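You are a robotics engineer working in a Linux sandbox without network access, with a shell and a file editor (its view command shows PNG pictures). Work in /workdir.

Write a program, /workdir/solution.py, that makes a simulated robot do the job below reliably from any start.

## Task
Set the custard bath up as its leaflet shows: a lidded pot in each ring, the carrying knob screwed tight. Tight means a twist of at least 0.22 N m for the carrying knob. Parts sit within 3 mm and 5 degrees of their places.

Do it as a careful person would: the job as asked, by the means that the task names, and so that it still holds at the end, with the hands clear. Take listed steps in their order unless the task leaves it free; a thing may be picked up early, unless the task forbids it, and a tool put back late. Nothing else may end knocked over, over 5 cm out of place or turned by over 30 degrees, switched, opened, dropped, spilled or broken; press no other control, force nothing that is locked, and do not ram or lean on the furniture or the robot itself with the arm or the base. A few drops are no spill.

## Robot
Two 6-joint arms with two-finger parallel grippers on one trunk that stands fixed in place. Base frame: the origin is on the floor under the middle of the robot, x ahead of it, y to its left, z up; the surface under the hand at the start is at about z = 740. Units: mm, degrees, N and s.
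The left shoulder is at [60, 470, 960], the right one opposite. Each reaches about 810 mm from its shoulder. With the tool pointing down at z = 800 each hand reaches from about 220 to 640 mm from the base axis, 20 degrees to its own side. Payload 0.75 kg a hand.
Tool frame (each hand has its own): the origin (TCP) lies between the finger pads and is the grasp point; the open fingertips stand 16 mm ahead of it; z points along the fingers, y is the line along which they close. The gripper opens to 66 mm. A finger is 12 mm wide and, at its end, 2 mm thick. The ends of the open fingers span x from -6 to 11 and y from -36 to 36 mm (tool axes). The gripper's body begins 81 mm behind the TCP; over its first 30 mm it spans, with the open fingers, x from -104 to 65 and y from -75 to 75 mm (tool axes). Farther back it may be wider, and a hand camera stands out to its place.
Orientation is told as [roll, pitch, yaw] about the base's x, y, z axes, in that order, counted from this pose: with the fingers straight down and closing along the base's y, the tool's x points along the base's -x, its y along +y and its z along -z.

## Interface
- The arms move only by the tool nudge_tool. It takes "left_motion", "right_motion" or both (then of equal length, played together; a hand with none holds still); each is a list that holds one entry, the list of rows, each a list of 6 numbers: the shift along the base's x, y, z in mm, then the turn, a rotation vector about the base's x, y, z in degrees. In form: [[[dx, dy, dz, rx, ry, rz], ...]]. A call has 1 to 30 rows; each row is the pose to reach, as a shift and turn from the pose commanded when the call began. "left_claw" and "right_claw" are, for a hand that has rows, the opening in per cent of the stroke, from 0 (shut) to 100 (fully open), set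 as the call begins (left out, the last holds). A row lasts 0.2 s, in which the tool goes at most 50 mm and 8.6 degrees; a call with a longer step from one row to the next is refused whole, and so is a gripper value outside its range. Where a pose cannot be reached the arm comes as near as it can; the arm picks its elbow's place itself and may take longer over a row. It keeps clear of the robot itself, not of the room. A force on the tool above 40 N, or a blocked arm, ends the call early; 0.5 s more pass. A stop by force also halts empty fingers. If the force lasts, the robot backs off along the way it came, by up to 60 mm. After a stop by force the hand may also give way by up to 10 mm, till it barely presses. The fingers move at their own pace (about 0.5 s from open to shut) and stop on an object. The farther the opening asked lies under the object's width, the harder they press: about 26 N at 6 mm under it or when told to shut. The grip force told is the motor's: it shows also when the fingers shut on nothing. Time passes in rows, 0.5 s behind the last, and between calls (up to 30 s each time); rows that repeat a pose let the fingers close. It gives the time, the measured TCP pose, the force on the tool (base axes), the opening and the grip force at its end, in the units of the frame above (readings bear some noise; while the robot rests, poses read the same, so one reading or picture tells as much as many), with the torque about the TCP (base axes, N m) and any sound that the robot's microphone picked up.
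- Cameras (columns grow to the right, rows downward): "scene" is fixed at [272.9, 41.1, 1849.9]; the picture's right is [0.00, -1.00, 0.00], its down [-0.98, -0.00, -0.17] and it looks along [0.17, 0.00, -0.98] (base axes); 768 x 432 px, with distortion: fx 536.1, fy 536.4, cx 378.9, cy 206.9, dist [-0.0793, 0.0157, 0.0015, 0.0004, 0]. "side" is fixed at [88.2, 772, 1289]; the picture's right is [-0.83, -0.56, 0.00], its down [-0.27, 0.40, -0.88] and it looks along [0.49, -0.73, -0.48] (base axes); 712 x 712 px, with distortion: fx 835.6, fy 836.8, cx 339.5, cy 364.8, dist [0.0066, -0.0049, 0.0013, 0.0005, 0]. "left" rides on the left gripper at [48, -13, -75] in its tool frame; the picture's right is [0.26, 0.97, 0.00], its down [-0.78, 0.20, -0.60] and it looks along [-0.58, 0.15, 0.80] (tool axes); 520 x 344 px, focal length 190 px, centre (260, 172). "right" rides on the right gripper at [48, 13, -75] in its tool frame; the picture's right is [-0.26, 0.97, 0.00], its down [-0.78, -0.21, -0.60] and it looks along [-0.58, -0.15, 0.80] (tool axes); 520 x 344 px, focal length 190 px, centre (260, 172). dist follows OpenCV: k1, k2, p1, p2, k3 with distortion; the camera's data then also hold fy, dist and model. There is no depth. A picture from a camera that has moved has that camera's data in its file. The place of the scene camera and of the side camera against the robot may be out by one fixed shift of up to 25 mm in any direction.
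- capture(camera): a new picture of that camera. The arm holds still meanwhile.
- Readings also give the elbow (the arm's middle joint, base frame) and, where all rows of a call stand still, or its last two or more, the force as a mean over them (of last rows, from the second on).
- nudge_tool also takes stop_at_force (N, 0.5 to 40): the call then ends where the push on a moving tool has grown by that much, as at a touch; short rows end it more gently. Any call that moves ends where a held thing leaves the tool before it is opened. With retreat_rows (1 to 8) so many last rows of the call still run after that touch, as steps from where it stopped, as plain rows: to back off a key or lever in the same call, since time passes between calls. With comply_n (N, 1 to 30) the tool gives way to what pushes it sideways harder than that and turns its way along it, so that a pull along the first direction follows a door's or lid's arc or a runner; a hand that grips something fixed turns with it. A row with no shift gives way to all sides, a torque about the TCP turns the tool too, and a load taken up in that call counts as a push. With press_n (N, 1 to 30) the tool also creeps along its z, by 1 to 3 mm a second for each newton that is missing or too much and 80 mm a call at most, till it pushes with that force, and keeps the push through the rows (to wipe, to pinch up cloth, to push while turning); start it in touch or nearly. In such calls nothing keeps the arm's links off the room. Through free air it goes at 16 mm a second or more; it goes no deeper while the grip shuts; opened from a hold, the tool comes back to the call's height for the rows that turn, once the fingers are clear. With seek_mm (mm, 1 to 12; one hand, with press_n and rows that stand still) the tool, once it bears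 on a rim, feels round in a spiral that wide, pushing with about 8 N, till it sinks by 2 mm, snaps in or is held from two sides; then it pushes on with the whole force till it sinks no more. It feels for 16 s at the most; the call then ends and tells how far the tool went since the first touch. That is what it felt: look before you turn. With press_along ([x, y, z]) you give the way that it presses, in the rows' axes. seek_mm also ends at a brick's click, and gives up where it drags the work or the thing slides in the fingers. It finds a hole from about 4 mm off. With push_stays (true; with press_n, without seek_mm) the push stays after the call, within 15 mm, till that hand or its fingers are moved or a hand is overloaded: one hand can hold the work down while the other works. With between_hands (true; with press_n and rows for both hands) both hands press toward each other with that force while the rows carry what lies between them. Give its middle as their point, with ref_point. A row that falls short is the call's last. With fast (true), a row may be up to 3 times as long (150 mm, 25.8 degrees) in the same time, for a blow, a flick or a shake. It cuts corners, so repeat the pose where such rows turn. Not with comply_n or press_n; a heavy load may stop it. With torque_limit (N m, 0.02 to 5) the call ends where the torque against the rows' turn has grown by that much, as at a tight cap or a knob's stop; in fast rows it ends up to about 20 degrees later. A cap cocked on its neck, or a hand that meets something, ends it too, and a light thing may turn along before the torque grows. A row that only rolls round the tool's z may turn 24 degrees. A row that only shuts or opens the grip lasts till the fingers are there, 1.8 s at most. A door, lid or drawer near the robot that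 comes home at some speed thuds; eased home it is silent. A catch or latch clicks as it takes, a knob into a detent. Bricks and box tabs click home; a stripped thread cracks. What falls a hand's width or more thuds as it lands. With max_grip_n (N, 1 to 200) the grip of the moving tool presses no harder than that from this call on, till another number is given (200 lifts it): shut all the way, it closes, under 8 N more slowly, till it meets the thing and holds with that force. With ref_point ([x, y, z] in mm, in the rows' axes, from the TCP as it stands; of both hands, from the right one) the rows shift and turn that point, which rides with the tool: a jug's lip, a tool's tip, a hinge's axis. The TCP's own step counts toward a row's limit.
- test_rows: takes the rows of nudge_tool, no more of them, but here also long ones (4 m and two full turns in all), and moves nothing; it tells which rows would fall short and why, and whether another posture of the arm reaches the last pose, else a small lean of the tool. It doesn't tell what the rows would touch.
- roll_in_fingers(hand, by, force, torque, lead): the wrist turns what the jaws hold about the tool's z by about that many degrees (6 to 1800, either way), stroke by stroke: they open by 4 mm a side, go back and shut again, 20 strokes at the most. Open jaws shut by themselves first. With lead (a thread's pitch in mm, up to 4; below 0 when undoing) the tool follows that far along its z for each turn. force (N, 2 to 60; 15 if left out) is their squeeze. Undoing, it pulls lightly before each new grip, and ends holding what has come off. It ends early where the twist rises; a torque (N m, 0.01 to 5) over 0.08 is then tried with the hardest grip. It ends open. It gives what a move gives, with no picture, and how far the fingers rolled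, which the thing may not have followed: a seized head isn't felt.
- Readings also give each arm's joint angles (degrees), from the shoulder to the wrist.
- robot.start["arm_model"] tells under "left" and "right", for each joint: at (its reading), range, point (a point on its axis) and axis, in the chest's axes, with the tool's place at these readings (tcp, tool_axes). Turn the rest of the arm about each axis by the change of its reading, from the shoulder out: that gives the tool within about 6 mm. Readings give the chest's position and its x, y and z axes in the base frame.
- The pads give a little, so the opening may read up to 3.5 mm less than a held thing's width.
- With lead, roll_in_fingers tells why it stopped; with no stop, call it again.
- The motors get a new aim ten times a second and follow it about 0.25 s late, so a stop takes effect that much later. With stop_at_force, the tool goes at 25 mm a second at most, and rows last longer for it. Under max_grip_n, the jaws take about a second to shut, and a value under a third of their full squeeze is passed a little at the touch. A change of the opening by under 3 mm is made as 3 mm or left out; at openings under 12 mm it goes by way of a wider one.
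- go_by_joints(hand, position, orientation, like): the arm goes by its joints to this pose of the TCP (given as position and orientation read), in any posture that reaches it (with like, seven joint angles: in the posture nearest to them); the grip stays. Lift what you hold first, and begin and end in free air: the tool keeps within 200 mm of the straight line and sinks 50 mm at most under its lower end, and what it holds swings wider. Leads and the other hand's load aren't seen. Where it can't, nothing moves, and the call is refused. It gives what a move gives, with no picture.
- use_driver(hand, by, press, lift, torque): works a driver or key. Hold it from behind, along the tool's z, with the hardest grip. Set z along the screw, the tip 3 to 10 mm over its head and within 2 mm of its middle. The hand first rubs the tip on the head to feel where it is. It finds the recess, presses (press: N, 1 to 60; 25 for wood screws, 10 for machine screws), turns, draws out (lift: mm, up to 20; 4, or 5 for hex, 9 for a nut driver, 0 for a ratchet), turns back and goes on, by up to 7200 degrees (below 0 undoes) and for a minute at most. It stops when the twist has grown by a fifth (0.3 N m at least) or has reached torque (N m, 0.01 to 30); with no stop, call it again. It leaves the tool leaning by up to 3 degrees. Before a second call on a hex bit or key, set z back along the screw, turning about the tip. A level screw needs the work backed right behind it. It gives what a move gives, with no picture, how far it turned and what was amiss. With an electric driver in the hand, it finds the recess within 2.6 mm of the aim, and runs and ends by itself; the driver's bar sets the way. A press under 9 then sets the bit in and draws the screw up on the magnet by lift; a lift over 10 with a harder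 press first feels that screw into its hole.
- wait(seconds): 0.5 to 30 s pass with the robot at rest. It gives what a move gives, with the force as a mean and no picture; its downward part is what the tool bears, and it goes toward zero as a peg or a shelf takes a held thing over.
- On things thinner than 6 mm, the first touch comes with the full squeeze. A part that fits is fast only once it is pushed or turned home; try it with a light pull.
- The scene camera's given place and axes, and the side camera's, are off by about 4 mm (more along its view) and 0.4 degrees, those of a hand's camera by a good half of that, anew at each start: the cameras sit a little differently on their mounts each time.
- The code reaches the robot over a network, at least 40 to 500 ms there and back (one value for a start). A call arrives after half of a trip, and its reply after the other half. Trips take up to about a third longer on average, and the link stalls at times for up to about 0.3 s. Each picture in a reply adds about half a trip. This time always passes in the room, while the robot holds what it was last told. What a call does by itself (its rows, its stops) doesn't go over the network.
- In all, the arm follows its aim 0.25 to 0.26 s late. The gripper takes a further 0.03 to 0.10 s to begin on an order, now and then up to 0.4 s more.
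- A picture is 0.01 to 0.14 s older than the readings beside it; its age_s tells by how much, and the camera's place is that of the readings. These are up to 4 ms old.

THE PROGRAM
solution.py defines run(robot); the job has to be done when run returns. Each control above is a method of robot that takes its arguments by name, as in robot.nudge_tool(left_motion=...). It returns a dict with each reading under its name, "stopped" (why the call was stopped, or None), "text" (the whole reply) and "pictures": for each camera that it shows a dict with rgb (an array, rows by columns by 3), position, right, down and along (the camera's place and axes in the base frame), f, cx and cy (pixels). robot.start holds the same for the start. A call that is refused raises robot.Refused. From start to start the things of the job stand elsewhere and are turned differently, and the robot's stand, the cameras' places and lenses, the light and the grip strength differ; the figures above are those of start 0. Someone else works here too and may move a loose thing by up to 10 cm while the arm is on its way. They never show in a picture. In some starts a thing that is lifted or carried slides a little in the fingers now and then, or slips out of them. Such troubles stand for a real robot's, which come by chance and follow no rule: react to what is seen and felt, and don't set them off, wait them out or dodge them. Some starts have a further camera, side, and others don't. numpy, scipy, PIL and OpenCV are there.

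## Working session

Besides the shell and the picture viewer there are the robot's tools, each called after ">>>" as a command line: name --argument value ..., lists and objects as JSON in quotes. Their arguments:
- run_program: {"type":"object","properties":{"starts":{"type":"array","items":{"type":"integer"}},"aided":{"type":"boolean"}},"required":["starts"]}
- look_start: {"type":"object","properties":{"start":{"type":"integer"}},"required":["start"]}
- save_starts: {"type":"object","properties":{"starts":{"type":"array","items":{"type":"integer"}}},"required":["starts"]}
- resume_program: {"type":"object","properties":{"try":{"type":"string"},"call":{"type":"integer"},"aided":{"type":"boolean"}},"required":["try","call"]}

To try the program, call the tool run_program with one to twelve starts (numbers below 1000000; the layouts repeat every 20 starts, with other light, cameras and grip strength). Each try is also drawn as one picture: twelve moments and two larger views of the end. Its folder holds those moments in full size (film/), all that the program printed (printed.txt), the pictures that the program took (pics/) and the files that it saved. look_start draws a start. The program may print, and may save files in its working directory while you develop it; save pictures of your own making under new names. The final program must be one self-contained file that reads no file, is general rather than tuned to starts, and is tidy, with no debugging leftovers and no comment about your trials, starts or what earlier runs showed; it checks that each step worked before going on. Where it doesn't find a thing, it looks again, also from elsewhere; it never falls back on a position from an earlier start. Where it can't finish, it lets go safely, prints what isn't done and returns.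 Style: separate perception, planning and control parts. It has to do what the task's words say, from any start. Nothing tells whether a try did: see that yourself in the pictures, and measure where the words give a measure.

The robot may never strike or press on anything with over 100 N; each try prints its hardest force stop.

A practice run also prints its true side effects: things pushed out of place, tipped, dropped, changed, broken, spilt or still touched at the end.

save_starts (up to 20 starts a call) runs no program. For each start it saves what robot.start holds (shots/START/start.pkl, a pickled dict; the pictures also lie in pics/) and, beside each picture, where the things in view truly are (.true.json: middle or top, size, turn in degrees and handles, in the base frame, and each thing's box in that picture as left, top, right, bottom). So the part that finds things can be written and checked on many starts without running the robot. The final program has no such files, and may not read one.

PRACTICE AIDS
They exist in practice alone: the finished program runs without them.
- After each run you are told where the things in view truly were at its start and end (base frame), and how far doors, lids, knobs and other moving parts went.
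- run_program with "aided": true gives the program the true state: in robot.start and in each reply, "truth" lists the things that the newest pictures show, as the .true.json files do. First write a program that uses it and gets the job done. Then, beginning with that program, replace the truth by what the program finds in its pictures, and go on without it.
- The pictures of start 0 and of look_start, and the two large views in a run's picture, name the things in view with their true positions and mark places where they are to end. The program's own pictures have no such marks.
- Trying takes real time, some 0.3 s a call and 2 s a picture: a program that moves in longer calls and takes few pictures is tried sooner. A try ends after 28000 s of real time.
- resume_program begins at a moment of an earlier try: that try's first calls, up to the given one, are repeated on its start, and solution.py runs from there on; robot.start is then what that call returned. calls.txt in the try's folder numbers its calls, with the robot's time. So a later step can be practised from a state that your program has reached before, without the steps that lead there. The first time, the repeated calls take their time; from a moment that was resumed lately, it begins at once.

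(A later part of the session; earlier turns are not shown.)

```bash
        """Takes a picture from a hand. Gives for each group of parts, which move as one, whether it is seen."""
        estimate, picture = self.estimate, self._hand_picture(hand)
        pinch = estimate.tool(hand) @ Pose(PAD)
        for part in estimate.parts:
            if part.hand == hand:
                estimate.loosen([part], GRIP_CREEP, pinch)
        found = estimate.observe(hand, picture, estimate.known)

        def seen(group):
            if mostly_found(group, found):
                return True
            if group[0].hand:
                return estimate.seek(hand, picture, group, GRIP_SLIDE, pinch)
            return estimate.seek(hand, picture, group, doubt(5, 0, 0, 4))

        return [seen(group) for group in groups]

    def view_scene(self):
        """Checks by a picture from above that the loose parts are where they were, and looks for those that aren't."""
        estimate, picture = self.estimate, self._picture('scene')
        estimate.scene_camera.anchor = picture.given_pose
        self.overview = Searcher(picture, estimate.pose(estimate.scene_camera))
        for part in [part for part in estimate.known if self._stands_free(part) and not self._overview_shows(part)]:
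            part.lost = True
        self._search(self.overview, TABLE_MIDDLE, TABLE_HALF, partial(estimate.following, estimate.scene_camera))
        self.last_shown.update({part: self.overview for part in estimate.known})

    def _has_room(self, kind, place, but=()):
        return all(norm((place - self.estimate.pose(other).p)[:2]) > .7 * (kind.radius + other.kind.radius)
                   for other in self.estimate.known if other not in but and not other.fitted)

    def _stands_free(self, part):
        pose = self.estimate.pose(part)
        return pose.tilt < SLIGHT_TILT and not part.fitted and self._has_room(part.kind, pose.p, [part])

    def _overview_shows(self, part):
        turns = np.arange(-44, 45, 4) * DEG if part.kind is PAN else [0]
        pose = self.estimate.pose(part).upright()
        sighting = self.overview.best_near(part.kind, pose, 22, turns)
        return sighting.score > LEAST_SCORE[part.kind] and abs(wrap(sighting.pose.yaw - pose.yaw)) < 14 * DEG

    # -- lost parts that stand upright

    def search_below(self, hand):
        camera = self.estimate.camera(hand)
        ray = camera.R @ (0, -.45, 1)
        middle = (camera.p + ray * (BOARD_Z - camera.p[2]) / ray[2]) * (1, 1, 0)
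        view = Searcher(self._hand_picture(hand), camera)
        self._search(view, middle, (170, 170), partial(self.estimate.riding, hand))

    def _search(self, view, middle, half_size, follows):
        """Looks for the lost parts. `follows` tells how a point's error depends on that of the camera."""
        for kind in STOCK:
            lost = [part for part in self.estimate.parts if part.kind is kind and part.lost and not part.fallen]
            level = TABLE_Z if kind is PAN else BOARD_Z
            for sighting in view.find(kind, middle + UP * level, half_size) if lost else []:
                place = sighting.pose.p
                if lost and sighting.score > LEAST_SCORE[kind] and place[0] < TABLE_BACK and self._has_room(kind, place):
                    rows, ray = follows(place), place - view.camera.p
                    rows[:3] -= np.outer(ray / ray[2], rows[2])
                    rows[3:5] = 0
                    self._place(lost.pop(), sighting.pose, rows)

    def _place(self, part, pose, follows):
        estimate = self.estimate
        if part.kind is not PAN:
            height = 5 if part in self.last_shown else 1.2
            estimate.put(part, pose, doubt(4, height, .3, {HOLDER: 5, KNOB: 13}.get(part.kind, 0)), follows)
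            return
        before = estimate.pose(part)
        pose = Pose(pose.p, turn_z(before.yaw + wrap(pose.yaw - before.yaw, PAN.period)))
        estimate.put(part, pose, doubt(4, .3, .1, 4), follows)
        for rider in estimate.bath[1:]:
            moved = pose @ before.inverse @ estimate.pose(rider)
            estimate.put(rider, moved, doubt(1, .5, .3, 1), estimate.following(part, moved.p))

    # -- parts that have fallen

    def leads(self, part):
        """Places that are worth a close look for a fallen part, as the picture from above suggests them."""
        kind, middle = part.kind, TABLE_MIDDLE + UP * BOARD_Z
        twins = [self.estimate.pose(other).p for other in self.estimate.known if other.kind is kind]
        places = [sighting.pose(kind.mesh.middle) for sighting in self.overview.find(kind, middle, TABLE_HALF)
                  if sighting.score > .9 * LEAST_SCORE[kind] and sighting.pose.p[0] < TABLE_BACK
                  and all(norm(sighting.pose.p - twin) > kind.radius for twin in twins)][:1]
        if part in self.last_shown:
            novelties = list(self.overview.novelties(self.last_shown[part], kind, middle, TABLE_HALF)[:2])
            places = places + novelties if kind in (TRIVET, HOLDER) else novelties + places
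            places.append(np.r_[self.estimate.pose(part).p[:2], BOARD_Z])
        return places

    def close_view(self, hand):
        picture = self._hand_picture(hand)
        self.estimate.observe(hand, picture, self.estimate.known)
        return Searcher(picture, self.estimate.camera(hand), on_bare_wood=False)

    def make_out(self, part, hand, views, lead, levels):
        """Finds how a fallen part lies on one of these levels, from a hand's close views of a lead."""
        kind, estimate, ray = part.kind, self.estimate, lead - self.overview.camera.p
        twins = [estimate.pose(other)(kind.mesh.middle) for other in estimate.known if other.kind is kind]

        def on_the_ray(pose):
            return pose.shifted((lead + ray * (pose(kind.mesh.middle)[2] - lead[2]) / ray[2]) * (1, 1, 0))

        def best_new(sightings, count):
            return [sighting for sighting in best_first(sightings)
                    if all(norm(sighting.pose(kind.mesh.middle) - twin) > kind.radius for twin in twins)][:count]

        poses = [on_the_ray(kind.mesh.resting(axes).shifted(UP * z)) for axes in attitudes(kind) for z in levels]
        rough = [sighting for view in views
                 for sighting in best_new([view.best_near(kind, pose, 30 + kind.radius / 2, slack=3) for pose in poses], 9)]
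        for best in best_new([settle(kind, sighting.pose, views, estimate.bodies) for sighting in rough], 1):
            if best.score > LEAST_CLOSE_SCORE:
                estimate.put(part, best.pose, doubt(1.5, 2, 3, 3), estimate.riding(hand, best.pose.p))
EOF
cd /workdir/dev && python - <<'EOF'
from edit import *
f='40_planning.py'
between(f,'def release_opening','class Obstacles','''def tubes_round(kind, pose):
    """The room that a part takes, as upright tubes (x, y, top, inner radius, outer radius)."""
    if pose.tilt < 2 * SLIGHT_TILT:
        return [np.r_[pose((x, y, top)), inner, outer] for x, y, inner, outer, top in kind.columns]
    corners, middle = pose(kind.mesh.corners), pose(kind.mesh.middle)[:2]
    return [np.r_[middle, corners[:, 2].max(), 0, norm(corners[:, :2] - middle).max()]]


''')
between(f,'    """The room that some parts take','    @classmethod\n    def of','''    """The room that some parts take."""

    def __init__(self, kinds_and_poses):
        self.tubes = np.array([tube for pair in kinds_and_poses for tube in tubes_round(*pair)]).reshape(-1, 5)

''')
sub(f,"ROLL_PAD = ","RELEASE_GAP = 14.                   # by how much the fingers open to let go\nROLL_PAD = ")
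between(f,'    def tool(self, place, yaw):','def choose_rim_grip','''    def tool(self, stance, yaw):
        """The tool's pose when the part has this stance and is turned by `yaw` about its own z."""
        return stance @ Pose(R=turn_z(yaw)) @ self.grip.inverse

    def cost(self, tool, obstacles, rise, opening):
        """How awkward it is to hold the part with the tool there, and to take it up and down by `rise`."""
        slant = abs(tool.R[2, 1])
        if slant > .4 or posture_cost(self.hand, tool) == np.inf:
            return np.inf
        cost = (posture_cost(self.hand, tool) + posture_cost(self.hand, tool.shifted(UP * rise))) / 2 + 20 * slant ** 2
        pose, body, fingers = tool @ self.grip, tool(body_outline(self.hand)), tool(finger_outline(opening))
        if fingers[:, 2].min() < pose(self.kind.mesh.corners)[:, 2].min() + 1:
            return np.inf
        if self.kind in (POT, LID):
            cost += (max(25 - obstacles.gap(tool(sight_line(self.hand)[3:])), 0) / 12) ** 2
        itself = Obstacles([(self.kind, pose)])
        return (cost + crowding_cost(min(obstacles.gap(body), itself.gap(body), room_gap(body)))
                + crowding_cost(obstacles.gap(fingers + UP * 6)))

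    def best_yaw(self, pose, obstacles, rise, opening):
        """The least cost for a part at a pose, and its yaw; any yaw will do unless the part is square."""
        yaws = pose.yaw + np.arange(4) * np.pi / 2 if self.kind is HOLDER else np.arange(0, 360, 10) * DEG
        return min((self.cost(self.tool(pose.stance(), yaw), obstacles, rise, opening), yaw) for yaw in yaws)

    def taking(self, pose, obstacles):
        lift = max(obstacles.lift_needed(pose(foot_outline(self.kind)), 0, 18), 50)
        return self.best_yaw(pose, obstacles, lift, approach_opening(self.kind))

    def setting(self, pose, obstacles, rise):
        return self.best_yaw(pose, obstacles, rise, self.kind.grip_width + RELEASE_GAP)


def leaning_holds(kind, leans):
    return [(Hold.leaning(hand, kind, lean * DEG, ahead), lean, ahead)
            for hand in HANDS for lean in leans for ahead in (False, True) if lean or not ahead]


def seating_holds(kind):
    """The holds in which a part can be seated, each with a cost. A lean lets the camera look through a bore."""
    if kind is KNOB:
        return [(rolling_hold(hand), 0) for hand in HANDS]
    best_lean, best_side = (20, True) if kind in (TRIVET, SLEEVE) else (0, False)
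    weight = 8 if kind is TRIVET else 1
    return [(hold, weight * ((lean - best_lean) ** 2 / 400 + .5 * (side != best_side)))
            for hold, lean, side in leaning_holds(kind, range(0, 46, 5))]


def rolling_hold(hand):
    """The hold in which the wrist's roll turns the knob about its own axis."""
    return Hold.leaning(hand, KNOB, 0, False, ROLL_PAD)


def seating_choices(kind, start, end, rise, obstacles):
    """Cost, hold and yaw of each way to take a part at `start` so that it can be let down by `rise` to `end`."""
    choices = []
    for hold, cost in seating_holds(kind):
        taking, yaw = hold.taking(start, obstacles)
        if taking < np.inf:
            choices.append((cost + taking + hold.setting(end, obstacles, rise)[0], hold, yaw))
    return [choice for choice in choices if choice[0] < np.inf]


def resting_spots(kind, near, obstacles, roughness):
    """For each hand, some bare places within its easy reach at which a part can be put aside."""
    spots = {}
    for hand in HANDS:
        choices = []
        for x, y in itertools.product(range(280, 581, 30), range(80, 471, 30)):
            place = np.array([x, SIDE[hand] * y, TABLE_Z])
            reach, room = norm((place - SHOULDER[hand])[:2]), obstacles.gap(place[None]) - kind.radius
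            if 290 < reach < 530 and room > 12:
                choices.append((20 * roughness(place, kind.radius + 25) + ((reach - 410) / 100) ** 2
                                + (max(70 - room, 0) / 25) ** 2 + norm(place - near) / 200, place))
        spots[hand] = [place for _, place in sorted(choices, key=lambda choice: choice[0])[:3]]
    return spots


def landings(hold, spots, obstacles):
    """Cost and tool pose of ways to put a held part down on the table: upright if possible, else on its side."""
    axis, choices = hold.grip.R[:, 2], []
    side = {KNOB: 65, LID: 45}.get(hold.kind, 45 if hold.kind is LID_BY_ITS_RIM else 90)
    for tilt in (0, 10, -10, 20, -20, side, -side):
        lean = wrap(np.arctan2(-axis[0], -axis[2]) + tilt * DEG)
        for azimuth in np.arange(0, 360, 20) * DEG if abs(lean) < 76 * DEG else []:
            resting = hold.kind.mesh.resting(tool_axes(azimuth, lean) @ hold.grip.R)
            for rank, spot in enumerate(spots[hold.hand]):
                tool = resting.shifted(spot) @ hold.grip.inverse
                along_arm = resting.R[:, 2] @ unit((spot - SHOULDER[hold.hand]) * (1, 1, 0))
                cost = hold.cost(tool, obstacles, 40, hold.kind.grip_width + RELEASE_GAP)
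                choices.append((cost + abs(tilt) / 3 + 5 * along_arm ** 2 + rank, tool))
        if any(cost < 3 for cost, _ in choices):
            break
    return choices


def choose_regrasp(kind, pose, spots, obstacles):
    """The hold and yaw in which to take a part so as to put it aside."""
    choices = []
    for grasped in [kind] + [LID_BY_ITS_RIM] * (kind is LID):
        leans = {LID: range(0, 71, 10), LID_BY_ITS_RIM: range(60, 181, 10)}.get(grasped, range(0, 181, 10))
        for hold, lean, _ in leaning_holds(grasped, [lean for lean in leans if abs(lean - pose.tilt / DEG) < 70]):
            taking, yaw = hold.taking(pose, obstacles)
            if taking < np.inf:
                landing = min((cost for cost, _ in landings(hold, spots, obstacles)), default=np.inf)
                choices.append((taking + landing + lean / 40, hold, yaw))
    return cheapest(choices, f'no hand can take the {kind.name} where it is')


def viewing_tools(hands, place, distance, obstacles):
    """A hand and two poses of its tool, from which its camera sees a place from different sides."""
    choices = []
    for hand, lean, azimuth in itertools.product(hands, range(-50, 31, 10), range(0, 360, 15)):
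        axes = tool_axes(azimuth * DEG, lean * DEG)
        tool = Pose(place - axes @ (30 - distance / 4, 0, distance), axes)
        points = tool(np.r_[body_outline(hand), finger_outline(FULL_OPENING)])
        ray = unit(place - tool(LENS))
        choices.append((posture_cost(hand, tool) + crowding_cost(min(obstacles.gap(points) - 15, room_gap(points)))
                        + (norm(ray[:2]) / .5) ** 4, hand, tool, ray))
    hand, first, first_ray = cheapest(choices, 'no hand gets a view')
    return hand, [first, cheapest([(cost + (max(.7 - norm(ray - first_ray), 0) / .15) ** 2, tool)
                                   for cost, other, tool, ray in choices if other == hand], '')]


''')
between(f,'def choose_rim_grip','def headroom','''def sliding_cost(hold, yaw, start, end, opening, obstacles):
    """The cost of a hold in which the pan slides; the obstacles include its contents, and count at the start."""
    return (hold.cost(hold.tool(Pose(start), yaw), obstacles, 50, opening)
            + hold.cost(hold.tool(Pose(end), yaw), Obstacles([]), 50, opening))


def choose_rim_grip(start, end, obstacles):
    """The hold and yaw in which to pinch the pan's near wall, so that a finger draws it from `start` to `end`."""
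    way = unit(end - start)
    inward = way * np.sign(way[0])
    choices = []
    for hand, lean, ahead, quarter in itertools.product(HANDS, range(0, 51, 5), (False, True), (1, -1)):
        yaw = bearing(inward) + quarter * np.pi / 2
        side = tool_axes(yaw, 0, ahead)[:, 1] @ inward
        hold = Hold.leaning(hand, PAN, lean * DEG, ahead, PAD + (0, side * WALL_RADIUS, 0))
        cost = sliding_cost(hold, yaw, start, end, approach_opening(PAN), obstacles)
        choices.append((cost + (lean / 30) ** 2, hold, yaw))
    return cheapest(choices, 'no hand can draw the pan near')


def choose_push(start, end, obstacles):
    """The hold and yaw in which both open fingers lie against the pan's wall and push it from `start` to `end`."""
    yaw, choices = bearing(end - start), []
    for hand, lean in itertools.product(HANDS, np.arange(5, 31, 5) * DEG):
        hold = Hold.leaning(hand, PAN, lean, True, PAD + PAN.radius * tool_axes(0, lean, True)[0])
        choices.append((sliding_cost(hold, yaw, start - 12 * heading(yaw), end, FULL_OPENING, obstacles), hold, yaw))
    return cheapest(choices, 'no hand can push the pan')


''')
between(f,'def carry_path','def gentle_rows','''def is_smooth(hand, tools):
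    """Whether an arm can pass through these poses without stretching out, flipping its wrist or meeting a limit."""
    joints = np.array([joints_for(hand, tool) for tool in tools])
    return (abs(np.diff(joints, axis=0)).max() < 30 * DEG and (abs(joints) < JOINT_HIGH[5] - 4 * DEG).all()
            and (joints < JOINT_HIGH).all() and max(norm(wrist_vector(hand, t)) for t in tools) < LONGEST_REACH + 8)


def carry_path(hold, start, end, obstacles):
    """The poses by which a tool that holds a part gets from one pose to another, no higher than it has to go."""
    body = body_outline(hold.hand)
    points = np.r_[hold.grip(np.r_[foot_outline(hold.kind), hold.kind.mesh.corners[::3]]),
                   body, finger_outline(hold.kind.grip_width)]
    way = (end.p - start.p) * (1, 1, 0)
    aside = np.cross(UP, unit(way))
    least_spin = wrap(bearing(end.R[:, 1]) - bearing(start.R[:, 1]))
    pitch = turn_of(turn_z(-least_spin) @ end.R @ start.R.T)
    choices = []
    for extra, bow, late in itertools.product((0, 1, -1), (0, 50, -50, 100, -100), (1, 3)):
        spin = least_spin + extra * 2 * np.pi
        count = max((norm(way) + late * abs(bow)) / 14, max(abs(spin), late * norm(pitch)) / (6 * DEG))
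        stations = [Pose(start.p + way * s + aside * bow * np.sin(np.pi * s ** late),
                         turn_z(spin * s) @ turn(pitch * s ** late) @ start.R) for s in np.linspace(0, 1, int(count) + 3)]
        margins = [8 + min(norm((pose.p - start.p)[:2]), norm((pose.p - end.p)[:2]), 48) / 6 for pose in stations]
        needs = np.array([max(obstacles.lift_needed(pose(points), margin, 15), BOARD_Z + 14 - pose(points)[:, 2].min())
                          for pose, margin in zip(stations, margins)])
        needs[0], needs[-1] = max(needs[0], 0), max(needs[-1], end.p[2] - start.p[2])
        lifts = np.minimum(np.maximum.accumulate(needs), np.maximum.accumulate(needs[::-1])[::-1])
        apart = abs(np.subtract.outer(np.arange(len(lifts)), np.arange(len(lifts))))
        lifts = (lifts - 12 * np.maximum(apart - 1, 0)).max(1)
        tools = [pose.shifted(UP * lift) for pose, lift in zip(stations, lifts)]
        if is_smooth(hold.hand, tools) and all(room_gap(tool(body)) > 0 for tool in tools):
            choices.append((lifts.max() + lifts.mean() + len(tools), tools))
    return gentle_rows([start] + cheapest(choices, f'there is no way to carry the {hold.kind.name}') + [end])


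''')
s=open(f).read(); i=s.rindex('\n\ndef resting_spots(hold'); open(f,'w').write(s[:i])
EOF
cat > ../src/55_handling.py <<'EOF'
@dataclass
class Seat:
    """Where a part belongs: at an offset from another part.

    It has to go down by `depth` from its first touch. It sits right within `play` in height and `slack` sideways.
    """
    base: Part
    offset: np.ndarray
    depth: float
    slack: float
    play: float = 2.5

    def pose(self, estimate):
        return estimate.pose(self.base).upright() @ Pose(self.offset)


class Handler:
    """Takes, carries and sets down parts under the eyes' guidance."""

    def __init__(self, rig, eyes):
        self.eyes, self.estimate = eyes, rig.estimate
        self.arms = {hand: Arm(rig, hand) for hand in HANDS}

    # -- empty hands

    def rise(self, arm, height):
        height = min(height, headroom(arm.hand, tool_at(arm.hand, arm.joints)))
        if height > 3:
            arm.line(arm.tool.shifted(UP * height), 8 if height < 40 else 16)

    def _swing_over(self, arm, joints):
        self.rise(arm, CLEAR_Z - arm.tool.p[2])
        for posture in travel_postures(arm.hand, arm.joints, joints, Obstacles.of(self.estimate)):
            if abs(posture - arm.joints).max() > 1.5 * DEG and arm.swing(posture):
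                raise Trouble(f'the {arm.hand} arm was stopped on its way')

    def park(self, but=None):
        for hand, arm in self.arms.items():
            if arm is not but and abs(arm.joints - rest_joints(hand)).max() > 10 * DEG:
                self._swing_over(arm, rest_joints(hand))

    def travel(self, arm, joints):
        self.park(but=arm)
        self._swing_over(arm, joints)

    def hover_over(self, arm, goal, height):
        """Takes an empty hand to a place above a tool pose."""
        lifted = goal.shifted(UP * min(height, headroom(arm.hand, goal) - 20))
        self.travel(arm, raised(arm.hand, self.estimate.joints_to_reach(arm.hand, lifted), goal.p[2] + height))

    def viewpoints(self, place, distance, hands=HANDS):
        """Takes an open hand to one view of a place after the other, and yields that hand at each."""
        hand, tools = viewing_tools(hands, place, distance, Obstacles.of(self.estimate))
        arm = self.arms[hand]
        for tool in tools:
            self.travel(arm, self.estimate.joints_to_reach(hand, tool))
            if arm.opening < FULL_OPENING - 4:
                arm.set_fingers(FULL_OPENING)
            yield hand

    def expect(self, arm, *groups):
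        """Looks from a hand and insists on seeing each group of parts."""
        for group, seen in zip(groups, self.eyes.look(arm.hand, *groups)):
            if not seen:
                raise Unseen(group[0])

    def reach(self, arm, goal, name):
        """Goes the last way to a tool pose, which nothing should be in."""
        arm.line(goal, 7)
        if 1.6 < norm(arm.tool(PAD) - goal(PAD)) < 5:
            arm.line(goal)
        if norm(arm.tool(PAD) - goal(PAD)) > 4:
            raise Trouble(f'something stops the fingers at the {name}')

    def approach(self, part, hold, yaw, opening, stand_off=0.):
        """Brings the open fingers into a hold on a resting part, or that far short of it."""
        kind, estimate, arm = hold.kind, self.estimate, self.arms[hold.hand]
        group = estimate.bath if kind is PAN else [part]
        estimate.loosen(group, doubt(3, 0, 0, 2))
        first, (*_, radius, top), middle = estimate.pose(part), kind.columns[0], UP * kind.grip_height
        clear = top - kind.grip_height + radius * np.sin(first.stance().tilt) + 8
        in_part = first.inverse @ hold.tool(first.stance(), yaw)

        def goal(height):
            pose = estimate.pose(part)
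            if first.tilt > SLIGHT_TILT:
                tool = pose @ in_part
            else:
                tool = hold.tool(Pose(pose(middle) - middle), yaw + (kind is HOLDER) * wrap(pose.yaw - first.yaw))
            upward = unit(UP - tool.R[:, 1] * tool.R[2, 1])
            return tool.shifted(upward * min(height, headroom(arm.hand, tool)) - stand_off * heading(yaw))

        self.hover_over(arm, goal(0), clear + 60)
        self.eyes.look(arm.hand, group)
        arm.line(goal(clear + 35), opening=opening)
        self.expect(arm, group)
        arm.line(goal(clear + 6))
        self.expect(arm, group)
        self.reach(arm, goal(0), kind.name)
        return arm

    def pinch(self, arm, kind):
        arm.set_fingers(0)
        if abs(arm.opening - kind.grip_width) > 4:
            arm.set_fingers(approach_opening(kind))
            raise Trouble(f'the fingers missed the {kind.name}')
        arm.grasped = kind

    # -- hands that hold a part

    def grasp(self, arm, part, kind):
        self.pinch(arm, kind)
        pose, across = self.estimate.pose(part), arm.tool.R[:, 1]
        centred = pose.shifted(across * (across @ (arm.tool.p - pose(UP * kind.grip_height))))
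        self.estimate.put(part, centred, doubt(1, 1, 1.5, 4 if kind is KNOB else 1.5), hand=arm.hand)

    def holds(self, arm, part):
        """Whether the part is still between the fingers. If not, it counts as fallen."""
        if part.hand and arm.opening < arm.grasped.grip_width - 10:
            self.estimate.note_fall(part)
        return not part.lost

    def _hold(self, arm, part):
        if not self.holds(arm, part):
            raise Trouble(f'the {part.kind.name} slipped out of the fingers')
        return Hold(arm.hand, arm.grasped, self.estimate.grip(part))

    def _check_hold(self, arm, part, *others):
        self._hold(arm, part)
        self.expect(arm, [part], *others)
        return self._hold(arm, part)

    def take(self, part, hold, yaw):
        arm = self.approach(part, hold, yaw, approach_opening(hold.kind))
        self.grasp(arm, part, hold.kind)
        self.rise(arm, 16)
        self.estimate.note_load(arm.hand, 2)
        self._check_hold(arm, part)
        return arm

    def _carry(self, arm, part, tool):
        for _ in range(3):
            if not arm.through(carry_path(self._hold(arm, part), arm.tool, tool, Obstacles.of(self.estimate, [part]))):
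                return
        raise Trouble(f'the {arm.hand} arm was stopped as it carried the {part.kind.name}')

    def bring(self, arm, part, seat):
        """Carries a held part to just above its seat."""
        hold, pose, rise = self._hold(arm, part), seat.pose(self.estimate), seat.depth + HOVER
        yaw = cheapest([hold.setting(pose, Obstacles.of(self.estimate, [part]), rise)],
                       f'the {part.kind.name} cannot be seated as it is held')
        self._carry(arm, part, hold.tool(Pose(pose.p + UP * rise), yaw))

    def _tool_over(self, arm, part, seat, yaw, height):
        """The tool pose in which a held part is at a height over its seat."""
        pose = seat.pose(self.estimate)
        if part.kind is HOLDER:
            yaw += wrap(pose.yaw - yaw, HOLDER.period)
        return self._hold(arm, part).tool(Pose(pose.p + UP * height), yaw)

    def offset(self, part, seat):
        return self.estimate.pose(part).p - seat.pose(self.estimate).p

    def _line_up(self, arm, part, seat, yaw):
        """Looks and corrects until the held part hangs straight, just above its seat."""
        self._check_hold(arm, part)
        for _ in range(3):
            arm.line(self._tool_over(arm, part, seat, yaw, seat.depth + 5), 6)
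            self._check_hold(arm, part, self.estimate.bath)
            if norm(self.offset(part, seat)[:2]) < 1.8 and self.estimate.pose(part).tilt < 2 * DEG:
                return

    def _sink(self, arm, part, seat, yaw):
        """Lets a held part down in short stretches, so that it never presses hard. Gives whether it got home.

        A soft arm that is held up slides outward and the way it leans, so the aim keeps a little to the other side.
        """
        height = seat.depth + 2
        outward = unit((arm.tool.p - SHOULDER[arm.hand]) * (1, 1, 0))
        back = -.4 * outward - 2 * arm.tool.R[:, 2] * (1, 1, 0)
        while height > 0:
            height -= 9 if height > seat.depth - 30 else 17
            height = height if height > 3 else -2
            arm.line(self._tool_over(arm, part, seat, yaw, height).shifted(back), 5, free=False)
            if self.offset(part, seat)[2] > height + 4.5:
                return False
        return True

    def lower(self, arm, part, seat):
        """Lets a held part down into its seat; where it catches or lands off centre, lifts it and tries again."""
        estimate, yaw = self.estimate, self.estimate.pose(part).yaw
        for tries in range(5):
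            self._line_up(arm, part, seat, yaw)
            home = self._sink(arm, part, seat, yaw)
            self._hold(arm, part)
            estimate.note_load(arm.hand)
            estimate.loosen(estimate.bath, doubt(1.5, 0, 0, 1 if home else 3.5))
            estimate.loosen([part], GRIP_SLIDE * (.15 if home else .5), arm.tool @ Pose(PAD))
            self.eyes.look(arm.hand, [part], estimate.bath)
            offset = self.offset(part, seat)
            if home and abs(offset[2]) < seat.play and norm(offset[:2]) < seat.slack * (.75 + .1 * tries):
                return
            self.rise(arm, seat.depth + 14 - offset[2])
            self._hold(arm, part)
            estimate.loosen([part], GRIP_SLIDE * .5, arm.tool @ Pose(PAD))
        raise Trouble(f'the {part.kind.name} does not go down into its place')

    def release(self, arm, part):
        arm.slacken()
        pose = self.estimate.pose(part)
        pose = pose.upright() if pose.tilt < SLIGHT_TILT else pose
        arm.set_fingers(arm.grasped.grip_width + RELEASE_GAP)
        self.estimate.put(part, pose, doubt(1.2, 1.5, 1.5, 3), self.estimate.riding(arm.hand, pose.p))
        self.estimate.note_load(arm.hand, 2)

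    def leave(self, arm, part):
        """Lets go of a part and draws back. Unless it is then seen where it was left, it counts as fallen."""
        self.release(arm, part)
        for _ in range(2):
            self.rise(arm, 30)
            if self.eyes.look(arm.hand, [part], self.estimate.bath)[0]:
                return
            self.estimate.loosen([part], doubt(2, 4, 6, 0))
        self.estimate.note_fall(part)

    def resting_spots(self, part):
        obstacles = Obstacles.of(self.estimate, [part])
        return resting_spots(part.kind, self.estimate.pose(part).p, obstacles, self.eyes.overview.roughness)

    def put_aside(self, arm, part):
        """Puts a held part down in a bare place, on the table or on a board, whichever it meets there."""
        choices = landings(self._hold(arm, part), self.resting_spots(part), Obstacles.of(self.estimate, [part]))
        tool = cheapest(choices, f'there is no place to put the {part.kind.name} down')
        self._carry(arm, part, tool.shifted(UP * 24))
        for height in (BOARD_Z - TABLE_Z - 4, -3):
            arm.line(tool.shifted(UP * height), 5, free=False)
            if arm.tool.p[2] > tool.p[2] + height + 2.2:
                break
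        self._hold(arm, part)
        leaning = self.estimate.pose(part).tilt > SLIGHT_TILT
        self.leave(arm, part)
        if leaning:
            self.estimate.note_fall(part)

    # -- the pan

    def slide_pan(self, arm, spot):
        """Slides the pan, which the fingers are on, to a spot."""
        estimate, pan = self.estimate, self.estimate.first(PAN)
        first, strain = arm.tool, np.zeros(6)
        ahead = unit(spot - estimate.pose(pan).p)
        for _ in range(14):
            way = (spot - estimate.pose(pan).p) * (1, 1, 0)
            if way @ ahead < 8:
                return
            before, stride = arm.tool(PAD), unit(way) * min(norm(way), 50)
            strain = arm.haul(first.shifted((before - first(PAD)) * (1, 1, 0) + stride), strain)
            estimate.shift(estimate.bath, (arm.tool(PAD) - before) * (1, 1, 0))
            estimate.loosen(estimate.bath, doubt(3, 0, 0, 4), Pose(arm.tool(PAD)))
            estimate.note_load(arm.hand, 2)
            self.expect(arm, estimate.bath)
        raise Trouble('the pan does not slide')

    def leave_pan(self, arm):
        self.estimate.note_load(arm.hand, 3)
        self.estimate.loosen(self.estimate.bath, doubt(2, 0, 0, 2))
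        self.rise(arm, 80)
        self.expect(arm, self.estimate.bath)
EOF
cat > ../src/60_job.py <<'EOF'
# ======================================================================================================
# The job
# ======================================================================================================

POST_SEATS = {TRIVET: 5., SLEEVE: 32., HOLDER: 47.}     # heights above the pan's foot
KNOB_STARTED, KNOB_HOME = 120., 113.
POT_SEAT, LID_SEAT = -32.4, 52.3                        # heights above the holder's foot and the pot's
FIRM_TWIST, LEAST_TWIST = .42, .33                      # N m as read, which includes the wrist's own friction
STROKE_END = 150 * DEG
ATTEMPTS = 6


class Job:
    """The steps of the leaflet. Each one can be begun again after trouble."""

    def __init__(self, robot):
        self.refusal = robot.Refused
        self.estimate = Estimate()
        self.eyes = Eyes(robot, self.estimate)
        self.handler = Handler(Rig(robot, self.estimate), self.eyes)
        self.pan, self.holder, self.knob = map(self.estimate.first, (PAN, HOLDER, KNOB))
        self.pan_home, self.pots, self.lids = None, [], {}

    def steps(self):
        yield 'get the arms ready', self.prepare
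        yield 'find the pan', self.sight_pan
        yield 'draw the pan within reach', self.draw_pan_near
        for kind, height in POST_SEATS.items():
            yield f'put the {kind.name} on the post', partial(self.fit, kind, self.post_seat(height))
        yield 'start the knob on its thread', self.start_knob
        yield 'screw the knob tight', self.tighten_knob
        for number in range(4):
            yield f'set pot {number + 1} in its ring', self.fit_pot
        for number in range(4):
            yield f'put the lid on pot {number + 1}', partial(self.fit_lid, number)
        yield 'look the bath over', self.inspect
        yield 'slide the pan back to where it stood', self.push_pan_back
        yield 'take the hands clear', self.handler.park

    def attempt(self, step):
        unseen = []
        for left in reversed(range(ATTEMPTS)):
            try:
                self.free_hands()
                return step()
            except (Trouble, self.refusal) as trouble:
                if not left:
                    raise
                print(f'{trouble}; trying again')
                if isinstance(trouble, Unseen) and trouble.part is not self.pan and not trouble.part.hand:
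                    if trouble.part in unseen:
                        self.estimate.note_fall(trouble.part)
                    unseen.append(trouble.part)

    def free_hands(self):
        """Puts a held part aside, or else straight down."""
        for part in self.estimate.parts:
            arm = self.handler.arms.get(part.hand)
            if arm:
                with suppress(Trouble):
                    self.handler.put_aside(arm, part)
            if part.hand:
                arm.line(arm.tool.shifted(UP * (TABLE_Z - arm.tool.p[2])), 5, free=False, stop_at_force=10)
                self.handler.leave(arm, part)

    # -- finding the parts

    def prepare(self):
        for hand, arm in self.handler.arms.items():
            arm.start_at(rest_joints(hand))
            if not self.eyes.calibrate(hand):
                arm.roll(60 * DEG, WIDEST_ROLL)
                self.eyes.calibrate(hand)

    def sight_pan(self):
        """Views the whole pan from both hands, which also shows how far their readings are out."""
        self.survey(PAN)
        for hand in HANDS:
            views = self.handler.viewpoints(self.estimate.pose(self.pan)(UP * 40), 160, [hand])
            if not any([self.eyes.look(hand, [self.pan])[0] for _ in views]):
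                raise Unseen(self.pan)
        self.pan_home = self.estimate.pose(self.pan).p

    def loose(self, kind):
        return [part for part in self.estimate.known if part.kind is kind and not part.fitted]

    def survey(self, kind):
        """Finds what has moved or fallen, and gives the loose parts of a kind."""
        def missing():
            return PAN if self.pan.lost else None if self.loose(kind) else kind

        self.handler.park()
        self.eyes.view_scene()
        for part in self.estimate.parts:
            if part.fallen or (part.lost and part.kind is missing() and part is not self.pan):
                self.find_fallen(part)
        for hand, arm in self.handler.arms.items():
            for posture in search_postures(hand):
                if missing():
                    self.handler.travel(arm, posture)
                    self.eyes.search_below(hand)
        if missing():
            raise Trouble(f'the {missing().name} is nowhere to be seen')
        return self.loose(kind)

    def find_fallen(self, part):
        kind, obstacles = part.kind, Obstacles.of(self.estimate)
        for lead in self.eyes.leads(part):
            beneath = obstacles.lift_needed(np.array([(*lead[:2], TABLE_Z)]), kind.radius, 0)
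            levels = TABLE_Z + np.arange(4, np.clip(beneath, 0, 80) + 12, 16)
            with suppress(Trouble):
                viewpoints = self.handler.viewpoints(np.r_[lead[:2], levels.mean() + 20], 75 + kind.radius)
                hands, views = zip(*[(hand, self.eyes.close_view(hand)) for hand in viewpoints])
                self.eyes.make_out(part, hands[-1], views, lead, levels)
            if not part.lost:
                return
        part.fallen = False

    # -- the pan

    def draw_pan_near(self):
        self.survey(PAN)
        pose = self.estimate.pose(self.pan)
        spot = work_spot(pose, Obstacles.of(self.estimate, self.estimate.bath))
        if norm(spot - pose.p) < 40:
            return
        hold, yaw = choose_rim_grip(pose.p, spot, Obstacles.of(self.estimate, [self.pan]))
        arm = self.handler.approach(self.pan, hold, yaw, approach_opening(PAN))
        self.handler.pinch(arm, PAN)
        try:
            self.handler.slide_pan(arm, spot)
        finally:
            arm.slacken()
            arm.set_fingers(PAN.grip_width + RELEASE_GAP)
        self.handler.leave_pan(arm)

    def push_pan_back(self):
        self.survey(PAN)
        place = self.estimate.pose(self.pan).p
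        if norm(self.pan_home - place) < 35:
            return
        hold, yaw = choose_push(place, self.pan_home, Obstacles.of(self.estimate, [self.pan]))
        arm = self.handler.approach(self.pan, hold, yaw, FULL_OPENING, stand_off=12)
        arm.line(arm.tool.shifted(12 * heading(yaw)), 3, free=False)
        try:
            self.handler.slide_pan(arm, self.pan_home)
        finally:
            arm.line(arm.tool.shifted(-15 * heading(yaw)), free=False)
        self.handler.leave_pan(arm)

    # -- parts that are set in place

    def nearest(self, kind, seat):
        return min(self.survey(kind), key=lambda part: norm(self.handler.offset(part, seat)))

    def fetch(self, part, seat):
        """Brings a part above its seat; first puts it aside if no hold will do for that. Gives the arm and part."""
        handler, estimate, kind = self.handler, self.estimate, part.kind
        for _ in range(4):
            pose, obstacles = estimate.pose(part), Obstacles.of(estimate, [part])
            choices = seating_choices(kind, pose, seat.pose(estimate), seat.depth + HOVER, obstacles)
            if choices:
                arm = handler.take(part, *cheapest(choices, ''))
                handler.bring(arm, part, seat)
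                return arm, part
            arm = handler.take(part, *choose_regrasp(kind, pose, handler.resting_spots(part), obstacles))
            handler.put_aside(arm, part)
            self.draw_pan_near()
            part = self.nearest(kind, seat) if part.lost else part
        raise Trouble(f'no hand can bring the {kind.name} to its place')

    def post_seat(self, height):
        return Seat(self.pan, UP * height, POST_TOP - height, slack=6)

    def sits(self, part, seat):
        offset, tilt = self.handler.offset(part, seat), self.estimate.pose(part).tilt
        return (not part.lost and abs(offset[2]) < seat.play and norm(offset[:2]) < seat.slack
                and tilt < (8 if seat.base is self.pan else 4) * DEG)

    def fit(self, kind, seat):
        """Sets the nearest loose part of a kind into a seat, and checks how it sits."""
        handler, estimate, part = self.handler, self.estimate, self.nearest(kind, seat)
        if not self.sits(part, seat):
            arm, part = self.fetch(part, seat)
            handler.lower(arm, part, seat)
            handler.leave(arm, part)
        if not self.sits(part, seat):
            raise Trouble(f'the {kind.name} does not sit right')
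        aside = handler.offset(part, seat) * (1, 1, 0) * (seat.base is not self.pan)
        pose = Pose(seat.pose(estimate).p + aside, turn_z(estimate.pose(part).yaw))
        estimate.put(part, pose, doubt(.4, .6, .4, 1), estimate.following(self.pan, pose.p))
        part.fitted = True
        return part

    def fit_pot(self):
        holder, pots = self.estimate.pose(self.holder), [self.estimate.pose(pot).p for pot in self.pots]
        free = [ring for ring in RING_CENTRES if all(norm((holder(ring) - pot)[:2]) > POT.radius for pot in pots)]
        ring = max(free, key=lambda ring: norm(holder(ring) - SHOULDER['right']))
        self.pots.append(self.fit(POT, Seat(self.holder, ring + UP * POT_SEAT, 3 - POT_SEAT, slack=2.6)))

    def fit_lid(self, number):
        self.lids[number] = self.fit(LID, Seat(self.pots[number], UP * LID_SEAT, 6, slack=3))

    def inspect(self):
        """Looks from above whether every lid is still on its pot, and puts back those that aren't."""
        groups = [[lid] for lid in self.lids.values()]
        self.estimate.loosen(self.estimate.bath, doubt(1.5, 0, 0, 1))
        seen = [self.eyes.look(hand, *groups)
                for hand in self.handler.viewpoints(self.estimate.pose(self.pan)(UP * 80), 130)]
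        for (number, lid), there in zip(list(self.lids.items()), np.any(seen, axis=0)):
            if not there:
                self.estimate.note_fall(lid)
                self.fit_lid(number)

    # -- the knob

    def start_knob(self):
        """Sets the knob on the stud, gives it a first turn and tries with a light pull whether the thread has it."""
        handler, seat = self.handler, replace(self.post_seat(KNOB_STARTED), play=2)
        arm, knob = self.fetch(self.nearest(KNOB, seat), seat)
        arm.roll(-STROKE_END - arm.joints[5], 16 * DEG)
        handler.lower(arm, knob, seat)
        cocked = arm.roll(2 * STROKE_END, 12 * DEG, torque_limit=.2)
        before = arm.tool
        arm.line(before.shifted(UP * 6), free=False)
        loose = arm.tool.p[2] > before.p[2] + 3.5
        arm.line(before, free=False)
        if cocked or loose:
            arm.roll(-STROKE_END - arm.joints[5], 8 * DEG, torque_limit=.3)
            handler.rise(arm, 20)
            raise Trouble('the thread did not take the knob')
        handler.release(arm, knob)
        knob.fitted = True

    def tighten_knob(self):
        handler, estimate, knob, seat = self.handler, self.estimate, self.knob, self.post_seat(KNOB_HOME)
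        arm = min(handler.arms.values(), key=lambda arm: norm(arm.tool.p - estimate.pose(knob).p))
        hold = rolling_hold(arm.hand)
        for _ in range(14):
            arm.roll(-STROKE_END - arm.joints[5], WIDEST_ROLL)
            estimate.loosen(estimate.bath, doubt(1, 0, 0, 1.5))
            handler.expect(arm, estimate.bath)
            place = seat.pose(estimate).p + UP * np.clip(handler.offset(knob, seat)[2], 0, KNOB_STARTED - KNOB_HOME)
            handler.reach(arm, hold.tool(Pose(place), (arm.tool @ hold.grip).yaw), KNOB.name)
            handler.grasp(arm, knob, KNOB)
            twist = self.snug(arm) if arm.roll(2 * STROKE_END, 8 * DEG, torque_limit=.15) else 0
            handler.release(arm, knob)
            if twist > LEAST_TWIST:
                estimate.loosen(estimate.bath, doubt(1, 0, 0, 6))
                handler.expect(arm, estimate.bath)
                if handler.offset(knob, seat)[2] > seat.play:
                    raise Trouble('the knob binds before it is home')
                return
        raise Trouble('the knob does not come tight')

    def snug(self, arm):
        """Turns the seated knob on by degrees, bearing down so that the pan stays put. Gives the twist reached."""
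        arm.line(arm.tool.shifted(UP * -6), free=False)
        twists = [0]
        while max(twists) < FIRM_TWIST and len(twists) < 22:
            arm.roll(DEG, .4 * DEG)
            twists.append(arm.twist)
        return max(twists)


def run(robot):
    job = Job(robot)
    steps = list(job.steps())
    try:
        while steps:
            job.attempt(steps[0][1])
            steps.pop(0)
    except (Trouble, robot.Refused) as trouble:
        print(f'Giving up: {trouble}. Not done: {"; ".join(name for name, _ in steps)}.')
        with suppress(Trouble, robot.Refused):
            job.free_hands()
            job.handler.park()
EOF
python - <<'EOF'
from edit import *
sub('40_planning.py','''    """A step didn't work out."""
''','''    """A step didn't work out."""


class Unseen(Trouble):
    def __init__(self, part):
        super().__init__(f'the {part.kind.name} is not where it should be')
        self.part = part
''')
sub('40_planning.py',"RELEASE_GAP = ","HOVER = 18.                         # how high a part arrives above its first touch\nRELEASE_GAP = ")
sub('50_control.py',"        self.friction, self.sag = FRICTION.copy(), np.zeros(6)\n","        self.friction, self.sag = FRICTION.copy(), np.zeros(6)\n        self.grasped = None     # the kind of part that the fingers last shut on\n")
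h='../dev/harness.py'
sub(h,"homes={P.index(k):v for k,v in J.homes.items()},","home=J.pan_home,lids={k:P.index(v) for k,v in J.lids.items()},")
sub(h,"J.homes={E.parts[k]:v for k,v in S['homes'].items()};","J.pan_home=S['home']; J.lids={k:E.parts[v] for k,v in S['lids'].items()};")
sub(h,"_wrap(Handler,'set_down',lambda s,r,arm,part,seat: _t('  set',_off(s,part,seat)))","""_wrap(Job,'sits',lambda s,r,part,seat: norm(s.handler.offset(part,seat))<60 and _t('  set',_off(s.handler,part,seat)))
_wrap(Handler,'put_aside',lambda s,r,arm,part: _t('  aside',part.kind.name,s.estimate.pose(part).p,round(s.estimate.pose(part).tilt/DEG),'lost'*part.lost))
_wrap(Eyes,'leads',lambda s,r,part: _t('  leads',*r))
_settle=settle; _BEST=[]
def settle(*a): r=_settle(*a); _BEST.append(r); return r
def _mo(s,r,part,hand,views,lead,levels):
    b=best_first(_BEST); print('  made out' if not part.lost else '  NOT made out',part.kind.name,*([b[0].pose(part.kind.mesh.middle),'tilt',round(b[0].pose.tilt/DEG),'score %.2f'%b[0].score] if b else [])); _BEST.clear()
    _LOG[-1]['make_out']=dict(part=s.estimate.parts.index(part),cams=[(v.camera.p,v.camera.R) for v in views],lead=lead,levels=levels,est=_dump(s.estimate))
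    if not part.lost: _LOG[-1]['obs'].append(dict(before=_dump(s.estimate),after=s.estimate.mean.copy(),found={s.estimate.parts.index(part):True}))
_wrap(Eyes,'make_out',_mo)""")
EOF
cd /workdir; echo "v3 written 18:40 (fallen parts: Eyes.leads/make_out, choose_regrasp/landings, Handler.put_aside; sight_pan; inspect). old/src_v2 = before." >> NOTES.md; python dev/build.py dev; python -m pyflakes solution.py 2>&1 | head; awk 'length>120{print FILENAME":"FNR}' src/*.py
```

```text
2236 lines
python3.13: No module named pyflakes
src/35_eyes.py:92
src/35_eyes.py:145
src/40_planning.py:333
```

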